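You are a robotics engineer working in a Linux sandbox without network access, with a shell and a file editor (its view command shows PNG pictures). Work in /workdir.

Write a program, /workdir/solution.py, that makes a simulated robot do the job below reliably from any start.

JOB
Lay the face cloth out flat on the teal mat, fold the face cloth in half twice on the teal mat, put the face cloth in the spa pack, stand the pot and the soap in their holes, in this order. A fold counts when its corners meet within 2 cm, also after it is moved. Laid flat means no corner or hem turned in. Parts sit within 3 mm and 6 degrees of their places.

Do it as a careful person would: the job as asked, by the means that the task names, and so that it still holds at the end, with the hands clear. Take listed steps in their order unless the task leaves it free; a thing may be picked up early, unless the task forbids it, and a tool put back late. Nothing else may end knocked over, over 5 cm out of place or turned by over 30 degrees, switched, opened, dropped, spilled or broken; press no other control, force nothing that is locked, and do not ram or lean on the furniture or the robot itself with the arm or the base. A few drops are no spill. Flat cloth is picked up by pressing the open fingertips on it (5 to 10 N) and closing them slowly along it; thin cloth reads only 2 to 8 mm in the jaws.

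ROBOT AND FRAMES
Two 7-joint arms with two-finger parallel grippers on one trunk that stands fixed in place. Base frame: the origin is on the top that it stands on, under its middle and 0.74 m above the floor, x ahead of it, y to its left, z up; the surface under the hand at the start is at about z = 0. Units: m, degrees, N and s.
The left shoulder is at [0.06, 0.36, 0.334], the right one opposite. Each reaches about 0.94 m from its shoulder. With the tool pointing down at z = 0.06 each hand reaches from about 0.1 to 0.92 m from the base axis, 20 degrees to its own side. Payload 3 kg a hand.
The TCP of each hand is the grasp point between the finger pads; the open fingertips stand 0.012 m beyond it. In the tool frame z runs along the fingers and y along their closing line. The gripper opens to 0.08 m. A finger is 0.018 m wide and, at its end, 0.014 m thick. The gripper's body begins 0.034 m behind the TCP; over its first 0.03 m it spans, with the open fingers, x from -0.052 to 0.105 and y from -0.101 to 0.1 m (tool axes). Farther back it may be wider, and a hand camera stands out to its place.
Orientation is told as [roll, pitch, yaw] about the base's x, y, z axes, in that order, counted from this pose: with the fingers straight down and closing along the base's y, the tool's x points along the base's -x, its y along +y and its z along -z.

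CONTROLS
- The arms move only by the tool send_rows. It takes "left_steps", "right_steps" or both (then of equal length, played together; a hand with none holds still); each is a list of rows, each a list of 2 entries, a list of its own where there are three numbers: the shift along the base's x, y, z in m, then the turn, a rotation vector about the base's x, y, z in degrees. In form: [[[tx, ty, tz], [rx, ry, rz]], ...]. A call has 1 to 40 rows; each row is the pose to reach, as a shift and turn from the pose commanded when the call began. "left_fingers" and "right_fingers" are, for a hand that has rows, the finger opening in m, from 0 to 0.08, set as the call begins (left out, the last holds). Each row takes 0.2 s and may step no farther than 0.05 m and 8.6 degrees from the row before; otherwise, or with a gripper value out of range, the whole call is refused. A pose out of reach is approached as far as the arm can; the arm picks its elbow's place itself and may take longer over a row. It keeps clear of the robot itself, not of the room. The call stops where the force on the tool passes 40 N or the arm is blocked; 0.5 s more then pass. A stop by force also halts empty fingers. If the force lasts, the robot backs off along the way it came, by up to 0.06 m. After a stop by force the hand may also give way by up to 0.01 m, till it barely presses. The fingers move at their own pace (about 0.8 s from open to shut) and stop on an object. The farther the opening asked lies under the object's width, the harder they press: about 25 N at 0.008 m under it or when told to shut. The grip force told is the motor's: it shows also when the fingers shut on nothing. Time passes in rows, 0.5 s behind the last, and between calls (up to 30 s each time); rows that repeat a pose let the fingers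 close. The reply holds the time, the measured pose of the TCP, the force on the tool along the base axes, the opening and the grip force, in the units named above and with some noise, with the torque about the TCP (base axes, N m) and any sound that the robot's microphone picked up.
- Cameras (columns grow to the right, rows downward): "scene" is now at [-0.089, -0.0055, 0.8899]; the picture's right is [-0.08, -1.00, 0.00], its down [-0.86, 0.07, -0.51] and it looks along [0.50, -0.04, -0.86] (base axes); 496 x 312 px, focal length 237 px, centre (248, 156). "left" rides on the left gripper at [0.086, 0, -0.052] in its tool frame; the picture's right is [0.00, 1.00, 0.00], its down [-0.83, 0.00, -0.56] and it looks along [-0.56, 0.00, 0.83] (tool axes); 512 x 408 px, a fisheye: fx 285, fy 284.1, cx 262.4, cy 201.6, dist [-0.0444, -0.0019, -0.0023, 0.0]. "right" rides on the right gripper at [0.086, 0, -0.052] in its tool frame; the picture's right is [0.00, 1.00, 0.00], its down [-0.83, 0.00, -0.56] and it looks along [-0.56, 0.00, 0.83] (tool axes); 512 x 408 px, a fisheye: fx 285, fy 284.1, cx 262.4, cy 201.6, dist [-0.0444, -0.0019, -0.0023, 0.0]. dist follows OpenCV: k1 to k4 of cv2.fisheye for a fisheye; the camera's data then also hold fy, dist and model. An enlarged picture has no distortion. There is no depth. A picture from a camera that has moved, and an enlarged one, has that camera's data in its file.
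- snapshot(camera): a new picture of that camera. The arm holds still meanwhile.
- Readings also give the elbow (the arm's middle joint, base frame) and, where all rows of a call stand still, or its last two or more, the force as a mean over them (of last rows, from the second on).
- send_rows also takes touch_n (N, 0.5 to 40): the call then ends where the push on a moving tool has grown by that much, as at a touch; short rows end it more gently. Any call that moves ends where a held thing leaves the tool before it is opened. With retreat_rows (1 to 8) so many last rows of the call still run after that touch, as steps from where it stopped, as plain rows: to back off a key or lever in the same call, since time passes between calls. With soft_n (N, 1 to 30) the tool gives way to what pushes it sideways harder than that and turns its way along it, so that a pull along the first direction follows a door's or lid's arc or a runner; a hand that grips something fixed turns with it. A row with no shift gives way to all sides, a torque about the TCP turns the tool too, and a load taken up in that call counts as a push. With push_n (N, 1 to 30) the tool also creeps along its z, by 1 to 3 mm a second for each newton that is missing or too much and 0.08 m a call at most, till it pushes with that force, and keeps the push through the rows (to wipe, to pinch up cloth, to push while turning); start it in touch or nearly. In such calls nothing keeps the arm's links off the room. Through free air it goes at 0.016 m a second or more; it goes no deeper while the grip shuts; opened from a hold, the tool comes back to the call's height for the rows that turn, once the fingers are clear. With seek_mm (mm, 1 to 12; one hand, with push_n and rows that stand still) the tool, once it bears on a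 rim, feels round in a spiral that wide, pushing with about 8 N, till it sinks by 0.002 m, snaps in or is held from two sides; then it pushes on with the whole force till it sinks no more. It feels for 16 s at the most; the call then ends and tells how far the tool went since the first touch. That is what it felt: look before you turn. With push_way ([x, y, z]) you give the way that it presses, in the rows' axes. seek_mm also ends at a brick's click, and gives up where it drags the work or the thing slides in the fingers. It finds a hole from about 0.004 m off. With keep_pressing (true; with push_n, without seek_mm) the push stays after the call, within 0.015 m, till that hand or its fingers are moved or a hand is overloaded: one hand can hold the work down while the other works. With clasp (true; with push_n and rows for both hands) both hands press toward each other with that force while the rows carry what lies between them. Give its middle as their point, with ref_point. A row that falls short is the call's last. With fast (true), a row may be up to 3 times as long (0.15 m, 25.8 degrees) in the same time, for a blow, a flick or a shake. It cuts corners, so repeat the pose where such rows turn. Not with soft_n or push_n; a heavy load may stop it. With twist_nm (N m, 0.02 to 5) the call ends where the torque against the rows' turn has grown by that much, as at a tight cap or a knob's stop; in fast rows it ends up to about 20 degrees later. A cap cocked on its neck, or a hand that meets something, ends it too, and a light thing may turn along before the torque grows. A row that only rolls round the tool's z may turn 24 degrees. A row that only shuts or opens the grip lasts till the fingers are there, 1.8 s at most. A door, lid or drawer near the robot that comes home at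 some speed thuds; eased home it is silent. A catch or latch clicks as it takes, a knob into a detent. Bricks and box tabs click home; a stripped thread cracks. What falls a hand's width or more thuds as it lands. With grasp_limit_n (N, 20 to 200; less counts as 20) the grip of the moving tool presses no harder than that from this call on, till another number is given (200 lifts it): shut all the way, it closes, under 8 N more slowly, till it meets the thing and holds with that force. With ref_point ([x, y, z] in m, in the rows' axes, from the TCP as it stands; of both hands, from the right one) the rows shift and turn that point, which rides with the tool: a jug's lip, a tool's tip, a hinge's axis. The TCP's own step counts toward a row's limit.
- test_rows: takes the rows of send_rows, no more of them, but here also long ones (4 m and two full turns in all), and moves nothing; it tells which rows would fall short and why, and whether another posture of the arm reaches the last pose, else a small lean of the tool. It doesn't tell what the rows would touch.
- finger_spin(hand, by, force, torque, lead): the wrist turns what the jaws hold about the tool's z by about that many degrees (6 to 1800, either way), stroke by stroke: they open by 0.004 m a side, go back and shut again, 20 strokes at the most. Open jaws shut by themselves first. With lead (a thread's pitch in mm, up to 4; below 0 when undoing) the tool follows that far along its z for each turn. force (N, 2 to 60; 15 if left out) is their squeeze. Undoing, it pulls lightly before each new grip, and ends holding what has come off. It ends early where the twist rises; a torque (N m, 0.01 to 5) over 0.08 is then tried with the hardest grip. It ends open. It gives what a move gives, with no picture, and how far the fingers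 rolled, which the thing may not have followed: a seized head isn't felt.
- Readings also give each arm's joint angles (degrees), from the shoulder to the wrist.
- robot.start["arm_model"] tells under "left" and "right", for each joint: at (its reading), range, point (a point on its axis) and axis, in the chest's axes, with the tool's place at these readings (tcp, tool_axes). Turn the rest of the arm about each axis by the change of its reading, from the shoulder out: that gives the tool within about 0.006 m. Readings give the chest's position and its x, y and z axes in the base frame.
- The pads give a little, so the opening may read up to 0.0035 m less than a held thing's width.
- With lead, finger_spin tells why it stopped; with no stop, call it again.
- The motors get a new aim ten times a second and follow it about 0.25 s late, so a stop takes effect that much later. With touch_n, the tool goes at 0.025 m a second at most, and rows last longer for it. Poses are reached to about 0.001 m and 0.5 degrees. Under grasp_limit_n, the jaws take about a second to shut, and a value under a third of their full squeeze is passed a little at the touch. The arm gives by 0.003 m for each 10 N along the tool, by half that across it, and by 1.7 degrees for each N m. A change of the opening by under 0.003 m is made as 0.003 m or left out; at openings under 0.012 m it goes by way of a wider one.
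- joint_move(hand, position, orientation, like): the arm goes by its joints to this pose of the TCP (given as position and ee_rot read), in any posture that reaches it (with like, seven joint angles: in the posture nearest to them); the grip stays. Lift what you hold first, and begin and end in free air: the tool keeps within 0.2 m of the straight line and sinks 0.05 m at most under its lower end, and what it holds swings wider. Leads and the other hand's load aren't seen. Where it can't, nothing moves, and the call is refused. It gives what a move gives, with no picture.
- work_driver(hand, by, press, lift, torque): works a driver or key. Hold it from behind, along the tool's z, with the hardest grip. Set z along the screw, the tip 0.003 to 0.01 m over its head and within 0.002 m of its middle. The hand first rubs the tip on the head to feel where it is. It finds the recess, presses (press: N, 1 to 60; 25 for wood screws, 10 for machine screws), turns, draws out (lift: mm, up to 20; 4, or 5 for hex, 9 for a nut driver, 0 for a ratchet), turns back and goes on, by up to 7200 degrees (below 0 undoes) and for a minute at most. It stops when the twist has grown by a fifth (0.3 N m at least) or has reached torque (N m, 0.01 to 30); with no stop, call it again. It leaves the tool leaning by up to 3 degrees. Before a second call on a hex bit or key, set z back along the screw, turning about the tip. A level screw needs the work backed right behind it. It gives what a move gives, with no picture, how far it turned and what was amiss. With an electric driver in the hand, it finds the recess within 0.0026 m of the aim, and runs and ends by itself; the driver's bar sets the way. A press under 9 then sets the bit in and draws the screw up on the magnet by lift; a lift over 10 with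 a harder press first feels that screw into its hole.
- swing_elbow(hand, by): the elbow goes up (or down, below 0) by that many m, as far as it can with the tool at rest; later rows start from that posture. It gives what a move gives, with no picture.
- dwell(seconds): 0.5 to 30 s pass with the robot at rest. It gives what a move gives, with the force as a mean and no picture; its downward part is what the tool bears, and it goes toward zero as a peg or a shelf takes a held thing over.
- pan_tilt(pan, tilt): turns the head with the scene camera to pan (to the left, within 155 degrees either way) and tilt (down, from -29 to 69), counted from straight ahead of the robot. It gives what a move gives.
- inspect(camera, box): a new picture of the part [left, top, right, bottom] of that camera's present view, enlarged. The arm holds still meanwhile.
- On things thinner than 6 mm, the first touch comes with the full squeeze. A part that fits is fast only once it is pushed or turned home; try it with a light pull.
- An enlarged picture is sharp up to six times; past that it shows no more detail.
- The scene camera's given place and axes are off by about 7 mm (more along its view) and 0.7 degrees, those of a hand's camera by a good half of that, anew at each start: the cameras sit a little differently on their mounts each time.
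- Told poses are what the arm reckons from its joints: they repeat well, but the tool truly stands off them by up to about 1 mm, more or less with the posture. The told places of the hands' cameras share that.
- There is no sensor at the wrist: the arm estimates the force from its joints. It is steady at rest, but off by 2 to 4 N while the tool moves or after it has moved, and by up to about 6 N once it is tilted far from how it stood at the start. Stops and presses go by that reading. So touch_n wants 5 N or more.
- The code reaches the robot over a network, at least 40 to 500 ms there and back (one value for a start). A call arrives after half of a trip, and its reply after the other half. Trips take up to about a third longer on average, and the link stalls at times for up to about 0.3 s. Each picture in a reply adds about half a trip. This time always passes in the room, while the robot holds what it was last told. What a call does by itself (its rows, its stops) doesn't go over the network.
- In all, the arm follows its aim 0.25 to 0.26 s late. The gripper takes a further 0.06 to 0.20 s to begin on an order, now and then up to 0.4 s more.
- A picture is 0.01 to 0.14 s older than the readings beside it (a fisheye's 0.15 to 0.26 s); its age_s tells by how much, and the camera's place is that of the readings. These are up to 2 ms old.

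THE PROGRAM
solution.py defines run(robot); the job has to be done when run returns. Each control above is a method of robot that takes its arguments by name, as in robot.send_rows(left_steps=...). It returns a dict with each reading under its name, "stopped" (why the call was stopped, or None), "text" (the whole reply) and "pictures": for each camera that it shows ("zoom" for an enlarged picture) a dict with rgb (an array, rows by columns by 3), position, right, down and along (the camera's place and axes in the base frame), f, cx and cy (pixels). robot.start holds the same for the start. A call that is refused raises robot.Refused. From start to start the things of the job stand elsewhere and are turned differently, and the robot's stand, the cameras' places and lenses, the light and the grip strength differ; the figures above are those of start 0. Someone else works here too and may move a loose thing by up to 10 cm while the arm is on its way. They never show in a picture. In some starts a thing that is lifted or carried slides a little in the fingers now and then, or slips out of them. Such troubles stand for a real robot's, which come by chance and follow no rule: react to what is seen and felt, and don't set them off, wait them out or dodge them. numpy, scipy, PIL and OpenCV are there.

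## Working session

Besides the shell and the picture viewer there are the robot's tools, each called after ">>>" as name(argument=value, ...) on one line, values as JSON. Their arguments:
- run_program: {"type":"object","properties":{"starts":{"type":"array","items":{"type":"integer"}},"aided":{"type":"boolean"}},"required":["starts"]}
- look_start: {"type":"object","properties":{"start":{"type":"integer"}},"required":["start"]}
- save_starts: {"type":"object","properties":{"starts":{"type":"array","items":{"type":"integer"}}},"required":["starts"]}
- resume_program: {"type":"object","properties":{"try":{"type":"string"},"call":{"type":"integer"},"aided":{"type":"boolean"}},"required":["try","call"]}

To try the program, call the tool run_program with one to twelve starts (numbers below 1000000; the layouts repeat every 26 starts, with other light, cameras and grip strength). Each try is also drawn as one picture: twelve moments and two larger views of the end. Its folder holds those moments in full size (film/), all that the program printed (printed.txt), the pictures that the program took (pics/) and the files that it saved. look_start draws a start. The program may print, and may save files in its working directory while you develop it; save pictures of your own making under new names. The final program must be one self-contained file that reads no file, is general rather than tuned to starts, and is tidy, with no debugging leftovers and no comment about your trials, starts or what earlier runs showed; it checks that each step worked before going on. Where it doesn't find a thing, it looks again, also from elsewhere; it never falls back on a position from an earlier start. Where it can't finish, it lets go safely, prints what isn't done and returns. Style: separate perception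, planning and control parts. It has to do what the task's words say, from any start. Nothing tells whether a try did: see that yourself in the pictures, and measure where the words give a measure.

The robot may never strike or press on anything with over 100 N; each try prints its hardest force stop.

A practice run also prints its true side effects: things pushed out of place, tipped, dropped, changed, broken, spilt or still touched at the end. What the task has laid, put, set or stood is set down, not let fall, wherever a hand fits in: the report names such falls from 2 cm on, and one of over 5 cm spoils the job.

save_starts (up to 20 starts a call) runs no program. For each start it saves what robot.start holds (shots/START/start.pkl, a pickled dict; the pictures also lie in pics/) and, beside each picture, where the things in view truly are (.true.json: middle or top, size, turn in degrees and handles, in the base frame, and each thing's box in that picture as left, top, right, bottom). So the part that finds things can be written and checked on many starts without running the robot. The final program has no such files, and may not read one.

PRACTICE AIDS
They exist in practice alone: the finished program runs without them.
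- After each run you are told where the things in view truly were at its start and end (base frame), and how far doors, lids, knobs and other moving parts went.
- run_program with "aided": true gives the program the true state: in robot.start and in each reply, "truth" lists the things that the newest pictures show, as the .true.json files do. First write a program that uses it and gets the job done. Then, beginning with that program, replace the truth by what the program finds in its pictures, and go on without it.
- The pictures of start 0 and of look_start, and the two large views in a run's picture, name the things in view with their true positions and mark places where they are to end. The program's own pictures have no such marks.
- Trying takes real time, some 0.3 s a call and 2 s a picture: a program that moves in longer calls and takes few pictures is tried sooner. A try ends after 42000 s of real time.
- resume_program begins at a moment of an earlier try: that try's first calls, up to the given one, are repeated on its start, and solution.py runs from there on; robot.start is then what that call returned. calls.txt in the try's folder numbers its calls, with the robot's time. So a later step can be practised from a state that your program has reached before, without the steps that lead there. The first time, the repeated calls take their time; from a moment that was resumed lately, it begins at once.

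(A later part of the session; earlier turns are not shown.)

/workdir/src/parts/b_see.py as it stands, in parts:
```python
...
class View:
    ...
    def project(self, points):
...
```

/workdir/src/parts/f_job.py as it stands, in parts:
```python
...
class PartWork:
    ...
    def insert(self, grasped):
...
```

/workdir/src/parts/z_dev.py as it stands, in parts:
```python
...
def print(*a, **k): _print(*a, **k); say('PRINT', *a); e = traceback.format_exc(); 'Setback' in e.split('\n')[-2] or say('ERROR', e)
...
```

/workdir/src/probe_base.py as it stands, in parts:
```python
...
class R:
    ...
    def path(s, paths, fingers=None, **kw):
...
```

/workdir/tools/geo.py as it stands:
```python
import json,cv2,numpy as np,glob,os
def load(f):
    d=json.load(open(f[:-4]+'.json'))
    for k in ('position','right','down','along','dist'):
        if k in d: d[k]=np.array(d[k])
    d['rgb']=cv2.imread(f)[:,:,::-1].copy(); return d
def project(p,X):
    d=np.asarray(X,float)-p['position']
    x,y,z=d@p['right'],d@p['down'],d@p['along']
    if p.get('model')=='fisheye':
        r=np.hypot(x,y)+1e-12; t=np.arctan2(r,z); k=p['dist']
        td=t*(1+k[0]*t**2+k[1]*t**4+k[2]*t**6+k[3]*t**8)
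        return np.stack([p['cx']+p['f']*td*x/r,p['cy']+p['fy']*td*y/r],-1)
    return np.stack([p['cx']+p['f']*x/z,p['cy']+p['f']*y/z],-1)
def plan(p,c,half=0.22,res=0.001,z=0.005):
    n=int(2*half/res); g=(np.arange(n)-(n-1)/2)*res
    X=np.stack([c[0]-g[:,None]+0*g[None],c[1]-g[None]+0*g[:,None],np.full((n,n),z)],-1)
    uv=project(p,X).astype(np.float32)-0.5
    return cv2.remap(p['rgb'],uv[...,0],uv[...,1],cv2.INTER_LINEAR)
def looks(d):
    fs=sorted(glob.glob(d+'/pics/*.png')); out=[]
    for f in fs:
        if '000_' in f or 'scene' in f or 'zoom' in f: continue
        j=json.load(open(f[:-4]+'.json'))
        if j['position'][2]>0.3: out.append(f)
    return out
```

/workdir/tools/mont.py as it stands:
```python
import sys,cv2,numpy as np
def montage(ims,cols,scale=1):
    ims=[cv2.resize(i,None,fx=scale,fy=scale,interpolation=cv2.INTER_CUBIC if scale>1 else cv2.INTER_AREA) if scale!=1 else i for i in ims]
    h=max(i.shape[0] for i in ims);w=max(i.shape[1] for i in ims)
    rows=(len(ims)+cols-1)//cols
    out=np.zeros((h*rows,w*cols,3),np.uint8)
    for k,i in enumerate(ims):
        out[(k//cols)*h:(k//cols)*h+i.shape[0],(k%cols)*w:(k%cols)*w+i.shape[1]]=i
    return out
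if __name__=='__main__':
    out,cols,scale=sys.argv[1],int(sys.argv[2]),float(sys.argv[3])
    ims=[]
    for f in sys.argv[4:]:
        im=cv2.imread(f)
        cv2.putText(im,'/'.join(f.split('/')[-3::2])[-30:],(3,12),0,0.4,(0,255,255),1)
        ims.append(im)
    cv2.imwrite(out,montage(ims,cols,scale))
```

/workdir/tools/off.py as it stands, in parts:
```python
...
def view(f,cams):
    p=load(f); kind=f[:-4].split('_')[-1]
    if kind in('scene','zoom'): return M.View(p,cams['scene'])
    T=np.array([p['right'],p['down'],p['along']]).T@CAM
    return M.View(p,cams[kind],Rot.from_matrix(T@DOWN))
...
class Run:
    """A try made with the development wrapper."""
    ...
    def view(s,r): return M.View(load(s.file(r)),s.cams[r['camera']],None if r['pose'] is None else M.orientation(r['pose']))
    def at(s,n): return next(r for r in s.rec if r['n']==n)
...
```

```bash
cd /workdir && for n in 241 243 270; do echo "== $n"; grep -E "RES|righting|grasped|SETBACK|ERROR|DEVERR|left at|TXT|pack \[" runs/047_start$n/log.txt | cut -c1-190 ; done
```

```text
== 241
  13   12.7 SETBACK the pot does not sit in its hole
  18   24.5 pack [577.5, 336.9] 91.1 z0.0 TRUE [578, 337] 91.0 tilt 0 foot 0.0
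  44   52.4 grasped [414, 275, 28] w33.7
  47   58.6 left at [628, 459, 74] [-89.   0.   0.] w33.7
  49   61.1 RES dropped pot (0.121, -0.0516)
  49   61.1 SETBACK dropped
  51   64.7 SETBACK the pot does not sit in its hole
  54   68.0 pack [577.2, 336.9] 91.0 z0.0 TRUE [578, 337] 91.0 tilt 0 foot 0.0
  63   77.3 RES lie pot [616, 458, 41] tilt 0 lean -147 TRUE ([617, 458, 38], 0, [0.022, 0.054])
  64   77.3 righting left [616, 458, 45] yaw 93 open 45.0 wanted 0 pitch 0
  67   88.8 grasped [616, 457, 45] w34.6
  72  100.5 left at [420, 70, 23] [-35.  -0.  -0.] w34.6
  74  102.8 SETBACK the pot does not sit in its hole
  77  107.2 pack [577.3, 336.6] 91.0 z0.0 TRUE [578, 337] 91.0 tilt 0 foot 0.0
  86  117.1 RES lie pot [421, 71, 19] tilt 3 lean 65 TRUE ([420, 70, 16], 0, [0.0, 0.032])
 110  149.5 grasped [420, 70, 27] w33.5
 117  161.5 left at [628, 441, 34] [-89.   0.   0.] w33.5
 125  171.6 RES seated pot True TRUE [629, 441] -38.0 tilt 0 foot 0.008 [-0.2 -1.2]
 125  171.6 RES done pot
 125  171.6 SETBACK the soap does not sit in its hole
 128  176.4 pack [577.2, 336.7] 91.0 z0.0 TRUE [578, 337] 91.0 tilt 0 foot 0.0
 146  194.5 grasped [360, 355, 27] w32.6
 149  198.4 left at [541, 444, 73] [ 1. -0.  0.] w32.6
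 151  200.9 RES dropped soap (0.109, 0.036)
 151  200.9 SETBACK dropped
 153  203.6 SETBACK the soap does not sit in its hole
 156  207.6 pack [577.3, 336.6] 91.0 z0.0 TRUE [578, 337] 91.0 tilt 0 foot 0.0
 165  217.0 RES lie soap [541, 440, 30] tilt 39 lean -90 TRUE ([541, 440, 28], 31, [0.008, 0.048])
 166  217.0    TXT test_rows left hand would fall short: row 7, 8 (row 7: joint 7 at its end (1 is at the shoulder); short by 0.063 m and 3.0 degrees; another posture of the arm reaches the 
 167  217.0 righting left [541, 440, 34] yaw -0 open 50.2 wanted -0 pitch 0
 171  233.5 left at [542, 441, 54] [ 1. -0. -0.] w12.2
 173  237.4 SETBACK the fingers missed the soap
 175  240.7 SETBACK the soap does not sit in its hole
 178  244.7 pack [575.4, 355.2] 89.6 z0.0 TRUE [576, 355] 90.0 tilt 0 foot 0.0
 187  254.2 RES lie soap [542, 458, 31] tilt 24 lean -87 TRUE ([542, 457, 27], 27, [0.008, 0.047])
 188  254.2 righting left [542, 458, 35] yaw -0 open 50.3 wanted -1 pitch 0
 192  271.1 left at [542, 459, 54] [ 0. -0.  0.] w12.2
 194  274.7 SETBACK the fingers missed the soap
 196  277.2 SETBACK the soap does not sit in its hole
 199  280.6 pack [572.6, 373.6] 88.3 z0.0 TRUE [573, 374] 88.0 tilt 0 foot 0.0
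 208  289.0 RES lie soap [541, 477, 30] tilt 26 lean -93 TRUE ([542, 476, 27], 27, [0.008, 0.047])
 209  289.0 righting left [541, 477, 34] yaw 359 open 50.2 wanted 1 pitch 1
 213  305.4 left at [542, 479, 54] [-1. -0. -0.] w12.6
 215  308.4 SETBACK the fingers missed the soap
 217  310.9 SETBACK the soap does not sit in its hole
 220  314.7 pack [575.1, 371.4] 89.1 z0.0 TRUE [576, 371] 89.0 tilt 0 foot 0.0
 229  323.8 RES lie soap [543, 472, 30] tilt 29 lean -87 TRUE ([543, 473, 27], 27, [0.008, 0.047])
 230  323.8 righting left [543, 472, 34] yaw -1 open 51.4 wanted -2 pitch 0
 234  339.5 left at [544, 474, 54] [-1. -0.  0.] w12.6
 236  343.0 SETBACK the fingers missed the soap
 238  345.4 SETBACK the soap does not sit in its hole
 241  348.6 pack [576.8, 366.2] 89.2 z0.0 TRUE [577, 366] 89.0 tilt 0 foot 0.0
 250  356.8 RES lie soap [544, 468, 28] tilt 32 lean -90 TRUE ([544, 468, 27], 27, [0.008, 0.047])
 251  356.8 righting left [544, 468, 32] yaw 0 open 50.5 wanted 0 pitch 0
 255  372.2 left at [545, 469, 53] [ 0. -0.  0.] w13.2
 257  376.0 SETBACK the fingers missed the soap
 259  379.1 SETBACK the soap does not sit in its hole
 262  383.1 pack [578.0, 383.7] 89.3 z0.0 TRUE [579, 384] 89.0 tilt 0 foot 0.0
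 271  392.0 RES lie soap [545, 485, 29] tilt 33 lean -92 TRUE ([545, 486, 27], 27, [0.008, 0.047])
 272  392.0 righting left [545, 485, 33] yaw 181 open 51.2 wanted -2 pitch 0
 276  412.2 left at [546, 487, 54] [-180.    0.   -0.] w12.2
 278  416.0 SETBACK the fingers missed the soap
 280  421.8 SETBACK the soap does not sit in its hole
 283  425.6 pack [576.8, 403.0] 88.6 z0.0 TRUE [577, 403] 89.0 tilt 0 foot 0.0
 292  434.2 RES lie soap [545, 506, 30] tilt 25 lean -91 TRUE ([546, 505, 27], 27, [0.008, 0.047])
 293  434.2 righting left [545, 506, 34] yaw 359 open 49.8 wanted 0 pitch 0
 297  450.0 left at [546, 508, 54] [-1. -0.  0.] w12.4
 299  453.8 SETBACK the fingers missed the soap
 301  456.2 RES FAILED soap the fingers missed the soap
== 243
  13   17.1 SETBACK the pot does not sit in its hole
  18   31.1 pack [572.9, 337.9] 93.4 z0.0 TRUE [575, 340] 93.0 tilt 0 foot 0.0
  44   69.1 grasped [405, 260, 28] w33.7
  47   76.2 left at [598, 485, 73] [-86.   0.   0.] w33.5
  49   79.4 RES dropped pot (0.143, -0.03)
  49   79.4 SETBACK dropped
  51   83.5 SETBACK the pot does not sit in its hole
  54   88.1 pack [574.7, 336.0] 93.4 z0.0 TRUE [575, 340] 93.0 tilt 0 foot 0.0
  63  101.1 RES lie pot [598, 484, 54] tilt 2 lean -52 TRUE ([599, 483, 51], 0, [0.035, 0.067])
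  64  101.1 righting left [598, 484, 58] yaw 128 open 44.9 wanted 2 pitch 2
  67  114.5 grasped [599, 485, 58] w34.4
  71  124.0 left at [420, 70, 34] [-35.   2.   0.] w33.3
  73  127.0 SETBACK the pot does not sit in its hole
  76  131.5 pack [574.5, 340.6] 93.4 z0.0 TRUE [575, 340] 93.0 tilt 0 foot 0.0
  85  143.3 RES lie pot [418, 74, 19] tilt 3 lean 137 TRUE ([418, 72, 16], 0, [0.0, 0.032])
 109  185.9 grasped [418, 73, 28] w33.5
 116  199.8    TXT send_rows stopped in row 3 (left hand): the force on the tool passed its limit at 40 N (the readings are from after the stop); the commanded pose is now the measured one
 116  199.8 left at [623, 447, 35] [-86.   0.   0.] w33.5
 124  211.6 RES seated pot True TRUE [622, 446] -70.0 tilt 0 foot 0.008 [0.1 0.1]
 124  211.6 RES done pot
 124  211.6 SETBACK the soap does not sit in its hole
 127  216.8 pack [575.0, 340.7] 93.4 z0.0 TRUE [576, 340] 93.0 tilt 0 foot 0.0
 145  246.9 grasped [330, 392, 28] w32.6
 148  252.2 left at [532, 474, 73] [ 4.  0. -0.] w32.6
 150  255.1 RES dropped soap (0.135, 0.036)
 150  255.1 SETBACK dropped
 152  260.0 SETBACK the soap does not sit in its hole
 155  264.7 pack [575.0, 340.6] 93.3 z0.0 TRUE [576, 340] 93.0 tilt 0 foot 0.0
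 173  291.1 RES lie soap [533, 427, 38] tilt 172 lean 106 TRUE ([535, 426, 36], 180, [0.022, 0.049])
 174  291.1 righting left [508, 420, 42] yaw 375 open 46.0 wanted 90 pitch 88
 177  302.5 grasped [507, 420, 43] w33.3
 181  313.6 left at [420, 71, 71] [-41.  88.  -6.] w33.0
 183  316.7 SETBACK the soap does not sit in its hole
 186  321.7 pack [574.9, 340.8] 93.3 z0.0 TRUE [576, 340] 93.0 tilt 0 foot 0.0
 195  333.3 RES lie soap [416, 77, 47] tilt 91 lean 145 TRUE ([415, 74, 43], 90, [0.0, 0.085])
 196  333.3 righting left [415, 77, 77] yaw -35 open 43.8 wanted 91 pitch 66
 199  346.4 grasped [415, 78, 77] w33.0
 200  347.9    TXT send_rows stopped in row 3 (left hand): the held thing left the tool; the commanded pose is now the measured one
 200  347.9 SETBACK stopped in row 3 (left hand): the held thing left the tool; the commanded pose is now the measured one
 201  350.1 left at [421, 70, 97] [-39.   0.   0.] w0.0
 205  356.5 SETBACK the soap does not sit in its hole
 208  361.2 pack [574.7, 340.7] 93.4 z0.0 TRUE [576, 340] 93.0 tilt 0 foot 0.0
 217  373.6 RES lie soap [419, 80, 45] tilt 90 lean 142 TRUE ([419, 78, 43], 90, [0.0, 0.085])
 218  373.6 righting left [419, 80, 49] yaw 142 open 43.4 wanted -90 pitch 0
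 222  393.0 grasped [419, 80, 53] w33.0
 226  402.2 left at [420, 70, 52] [-35.   0.   0.] w33.0
 228  405.1 SETBACK the soap does not sit in its hole
 231  410.1 pack [574.8, 340.7] 93.3 z0.0 TRUE [576, 340] 93.0 tilt 0 foot 0.0
 240  423.2 RES lie soap [418, 73, 49] tilt 91 lean -35 TRUE ([419, 71, 43], 90, [0.0, 0.085])
 241  423.2 righting left [419, 74, 79] yaw 145 open 45.6 wanted 91 pitch 66
 244  439.8 grasped [419, 74, 80] w33.0
 248  450.9 left at [420, 70, 38] [-35.  66.   0.] w33.0
 250  454.1 SETBACK the soap does not sit in its hole
 253  458.5 pack [574.9, 340.8] 93.3 z0.0 TRUE [576, 340] 93.0 tilt 0 foot 0.0
 262  470.4 RES lie soap [392, 91, 16] tilt 6 lean -128 TRUE ([394, 88, 14], 0, [0.0, 0.027])
 280  501.0 grasped [394, 90, 27] w32.8
 288  516.5    TXT send_rows the left tool went since the first touch: [-0.0007, -0.0007, -0.0138]
 288  516.5    TXT send_rows stopped in row 3 (left hand): it sank and bears again, or is held from two sides; the commanded pose is now the measured one
 289  517.5 left at [534, 441, 35] [ 4.  0. -0.] w32.8
 297  529.8 RES seated soap True TRUE [535, 441] 94.0 tilt 0 foot 0.008 [-0.3 -0.3]
 297  529.8 RES done soap
== 270
  13   16.4 SETBACK the pot does not sit in its hole
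  18   30.1 pack [562.8, 342.2] 85.8 z0.0 TRUE [562, 343] 86.0 tilt 0 foot 0.0
  44   66.7 grasped [394, 257, 28] w33.8
  47   75.9 left at [682, 438, 74] [-94.  -0.   0.] w33.8
  49   78.8 RES dropped pot (0.1033, -0.11)
  49   78.8 SETBACK dropped
  51   82.8 SETBACK the pot does not sit in its hole
  54   87.3 pack [562.4, 342.3] 85.8 z0.0 TRUE [562, 343] 86.0 tilt 0 foot 0.0
  63  100.1 RES lie pot [702, 436, 20] tilt 87 lean -5 TRUE ([702, 435, 17], 89, [-0.006, 0.04])
  64  100.1    TXT test_rows left hand would fall short: row 6, 7, 8 (row 6: joint 7 at its end (1 is at the shoulder); short by 0.001 m and 10.0 degrees; another posture of the arm reaches 
  65  100.1 righting left [702, 436, 24] yaw 265 open 43.5 wanted 0 pitch 0
  69  115.1 left at [701, 435, 48] [-95.  -0.  -0.] w0.0
  71  118.4 SETBACK the fingers missed the pot
  73  123.8 SETBACK the pot does not sit in its hole
  76  128.3 pack [562.5, 342.0] 85.8 z0.0 TRUE [562, 343] 86.0 tilt 0 foot 0.0
  85  141.1 RES lie pot [702, 436, 19] tilt 88 lean -4 TRUE ([702, 435, 17], 89, [-0.006, 0.04])
  86  141.1 righting left [702, 436, 23] yaw -4 open 44.9 wanted -88 pitch 0
  89  153.0 grasped [702, 436, 24] w33.6
  93  160.8 left at [421, 71, 24] [-35.  -0.   0.] w33.4
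  95  163.6 SETBACK the pot does not sit in its hole
  98  168.5 pack [562.6, 342.1] 85.8 z0.0 TRUE [562, 343] 86.0 tilt 0 foot 0.0
 107  180.8 RES lie pot [419, 68, 19] tilt 90 lean -35 TRUE ([419, 67, 17], 89, [-0.007, 0.042])
 108  180.8 righting left [419, 68, 23] yaw 145 open 45.0 wanted 90 pitch 50
 111  195.4 grasped [419, 69, 23] w33.4
 115  206.3 left at [421, 70, 25] [-35.  50.  -0.] w33.4
 117  209.1 SETBACK the pot does not sit in its hole
 120  213.2 pack [562.4, 342.3] 85.7 z0.0 TRUE [562, 343] 86.0 tilt 0 foot 0.0
 129  225.2 RES lie pot [437, 64, 19] tilt 3 lean 161 TRUE ([436, 63, 16], 0, [0.0, 0.032])
 153  265.1 grasped [438, 63, 27] w33.4
 156  269.2    TXT send_rows stopped in row 6 (left hand): the held thing left the tool; the commanded pose is now the measured one
 156  269.2 SETBACK stopped in row 6 (left hand): the held thing left the tool; the commanded pose is now the measured one
 156  269.2 left at [432, 180, 73] [-94.  -0.   0.] w0.0
 158  274.0 SETBACK the pot does not sit in its hole
 161  277.9 pack [562.6, 342.3] 85.8 z0.0 TRUE [562, 343] 86.0 tilt 0 foot 0.0
 179  301.3 RES lie pot [440, 125, 19] tilt 1 lean -161 TRUE ([440, 124, 16], 0, [0.0, 0.032])
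 203  339.5 grasped [441, 123, 27] w33.3
 210  352.4 left at [624, 442, 35] [-94.   0.  -0.] w33.3
 218  363.9 RES seated pot True TRUE [623, 443] 97.0 tilt 0 foot 0.008 [ 0.6 -1.3]
 218  363.9 RES done pot
 218  363.9 SETBACK the soap does not sit in its hole
 221  369.2 pack [562.9, 343.0] 85.8 z0.0 TRUE [563, 343] 86.0 tilt 0 foot 0.0
 239  393.9 grasped [353, 357, 28] w32.5
 242  399.8 left at [539, 496, 73] [-4.  0.  0.] w32.5
 244  402.7 RES dropped soap (0.15, 0.036)
 244  402.7 SETBACK dropped
 246  405.6 SETBACK the soap does not sit in its hole
 249  410.2 pack [563.3, 342.9] 85.8 z0.0 TRUE [563, 343] 86.0 tilt 0 foot 0.0
 258  422.4 RES lie soap [542, 511, 25] tilt 67 lean 85 TRUE ([542, 509, 17], 90, [0.0, 0.033])
 259  422.4 righting left [568, 508, 29] yaw 175 open 47.1 wanted 88 pitch 88
 263  445.1 grasped [568, 508, 36] w30.7
 267  455.5 left at [424, 68, 90] [-35.  86.   1.] w30.7
 269  459.0 SETBACK the soap does not sit in its hole
 275  467.2 pack [470.4, 227.8] 235.2 z0.0 TRUE [470, 228] -125.0 tilt 0 foot 0.0
 284  478.6 RES lie soap [404, 79, 22] tilt 104 lean 55 TRUE ([403, 80, 17], 90, [0.0, 0.033])
 285  478.6 righting left [425, 64, 26] yaw 145 open 43.2 wanted 90 pitch 88
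 287  492.6    TXT send_rows stopped in row 4 (left hand): the force on the tool passed its limit at 40 N (the readings are from after the stop); the commanded pose is now the measured one
 289  499.9 grasped [424, 65, 36] w30.7
 292  509.6 SETBACK the fingers lost their hold
 292  509.6 left at [422, 69, 84] [-18.  87.  17.] w0.0
 296  518.2 SETBACK the soap does not sit in its hole
 302  527.2 pack [350.7, -68.3] 50.5 z0.0 TRUE [351, -68] 51.0 tilt 0 foot 0.0
 311  540.2 RES lie soap [420, 111, 20] tilt 93 lean 42 TRUE ([421, 109, 17], 90, [0.0, 0.033])
 312  540.2 righting left [420, 111, 24] yaw 312 open 38.3 wanted -89 pitch 0
 315  552.6 grasped [421, 110, 25] w27.0
 319  557.1 left at [424, 69, 41] [-35.  -1.  -0.] w27.1
 321  560.0 SETBACK the soap does not sit in its hole
 324  564.1 pack [350.4, -69.3] 50.8 z0.0 
 333  575.6 RES lie soap [434, 88, 19] tilt 118 lean -123 TRUE None
 334  575.6 righting left [456, 74, 23] yaw 147 open 47.2 wanted 90 pitch 88
 338  591.9 left at [456, 74, 49] [-213.    0.    0.] w0.6
 340  595.4 SETBACK the fingers missed the soap
 342  602.0 SETBACK the soap does not sit in its hole
 345  607.5 pack [350.6, -69.6] 50.8 z0.0 
 354  619.5 RES lie soap [435, 87, 19] tilt 111 lean -124 TRUE None
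 355  619.5 righting left [435, 87, 23] yaw 146 open 45.6 wanted -89 pitch 0
 359  635.7 left at [435, 87, 49] [-214.   -0.    0.] w0.0
 361  638.9 SETBACK the fingers missed the soap
 363  645.0 SETBACK the soap does not sit in its hole
 366  651.1 pack [350.7, -69.5] 50.7 z0.0 
 375  663.5 RES lie soap [433, 88, 19] tilt 110 lean -125 TRUE None
 376  663.5 righting left [412, 103, 23] yaw -35 open 45.2 wanted 90 pitch 88
 380  675.2 left at [412, 103, 49] [-34.   0.   0.] w0.0
 382  678.4 SETBACK the fingers missed the soap
 384  682.8 SETBACK the soap does not sit in its hole
 387  688.9 pack [350.6, -69.6] 50.8 z0.0 
 396  700.8 RES lie soap [434, 87, 16] tilt 168 lean 55 TRUE None
 397  700.8 righting left [434, 87, 20] yaw -33 open 47.1 wanted -90 pitch 0
 401  713.7 left at [434, 87, 49] [-34.  -0.   0.] w0.0
 403  716.8 SETBACK the fingers missed the soap
 405  720.5 RES FAILED soap the fingers missed the soap
```

```bash
cd /workdir && cat tools/show.py; python3 - <<'E'
import sys; sys.path.insert(0,'/workdir/tools')
from off import *
R=Run('047_start241'); print([r['n'] for r in R.rec if 150<r['n']<190])
E
sed -n '/^ 16[0-9]/p;/^ 17[0-9]/p' runs/047_start241/calls.txt | cut -c1-260 | head -30; grep -n "" runs/047_start241/calls.txt | sed -n '165,175p' | cut -c1-300
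```

```text
import sys; sys.path.insert(0,'/workdir/tools')
from off import *
R=Run(sys.argv[1]); ims=[]
for n in map(int,sys.argv[2:]):
    r=min((r for r in R.rec if r['n']<=n),key=lambda r:n-r['n']); im=cv2.imread(r['file']); im=cv2.resize(im,(512,408)); cv2.putText(im,'%d %s'%(r['n'],r['camera']),(3,14),0,0.5,(0,255,255),1); ims.append(im)
cv2.imwrite('/workdir/view/m.png',montage(ims,min(3,len(ims))))
[156, 159, 162, 165, 178, 181, 184, 187]
165:165 217.0 s snapshot
166:166 223.0 s test_rows
167:167 223.1 s test_rows
168:168 224.8 s send_rows
169:169 226.8 s send_rows
170:170 227.5 s send_rows
171:171 233.5 s send_rows
172:172 236.4 s send_rows
173:173 237.4 s send_rows
174:174 238.7 s send_rows
175:175 240.7 s joint_move
```

```bash
cd /workdir && python3 - <<'E'
import sys; sys.path.insert(0,'/workdir/tools')
from off import *
ims=[]
for name,ns,c in (('047_start241',(159,162,165),(0.541,0.44)),('047_start270',(252,255,258),(0.542,0.509))):
    R=Run(name)
    for n in ns:
        r=R.at(n); v=R.view(r); p=v.project(np.array([*c,0.03])).astype(int); im=cv2.imread(r['file'])
        im=np.pad(im,((100,100),(100,100),(0,0)))[p[1]+10:p[1]+190,p[0]+10:p[0]+190]; ims.append(cv2.resize(im,(450,450),interpolation=cv2.INTER_CUBIC))
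cv2.imwrite('view/m.png',montage(ims,3))
E
```

```text
(no output)
```

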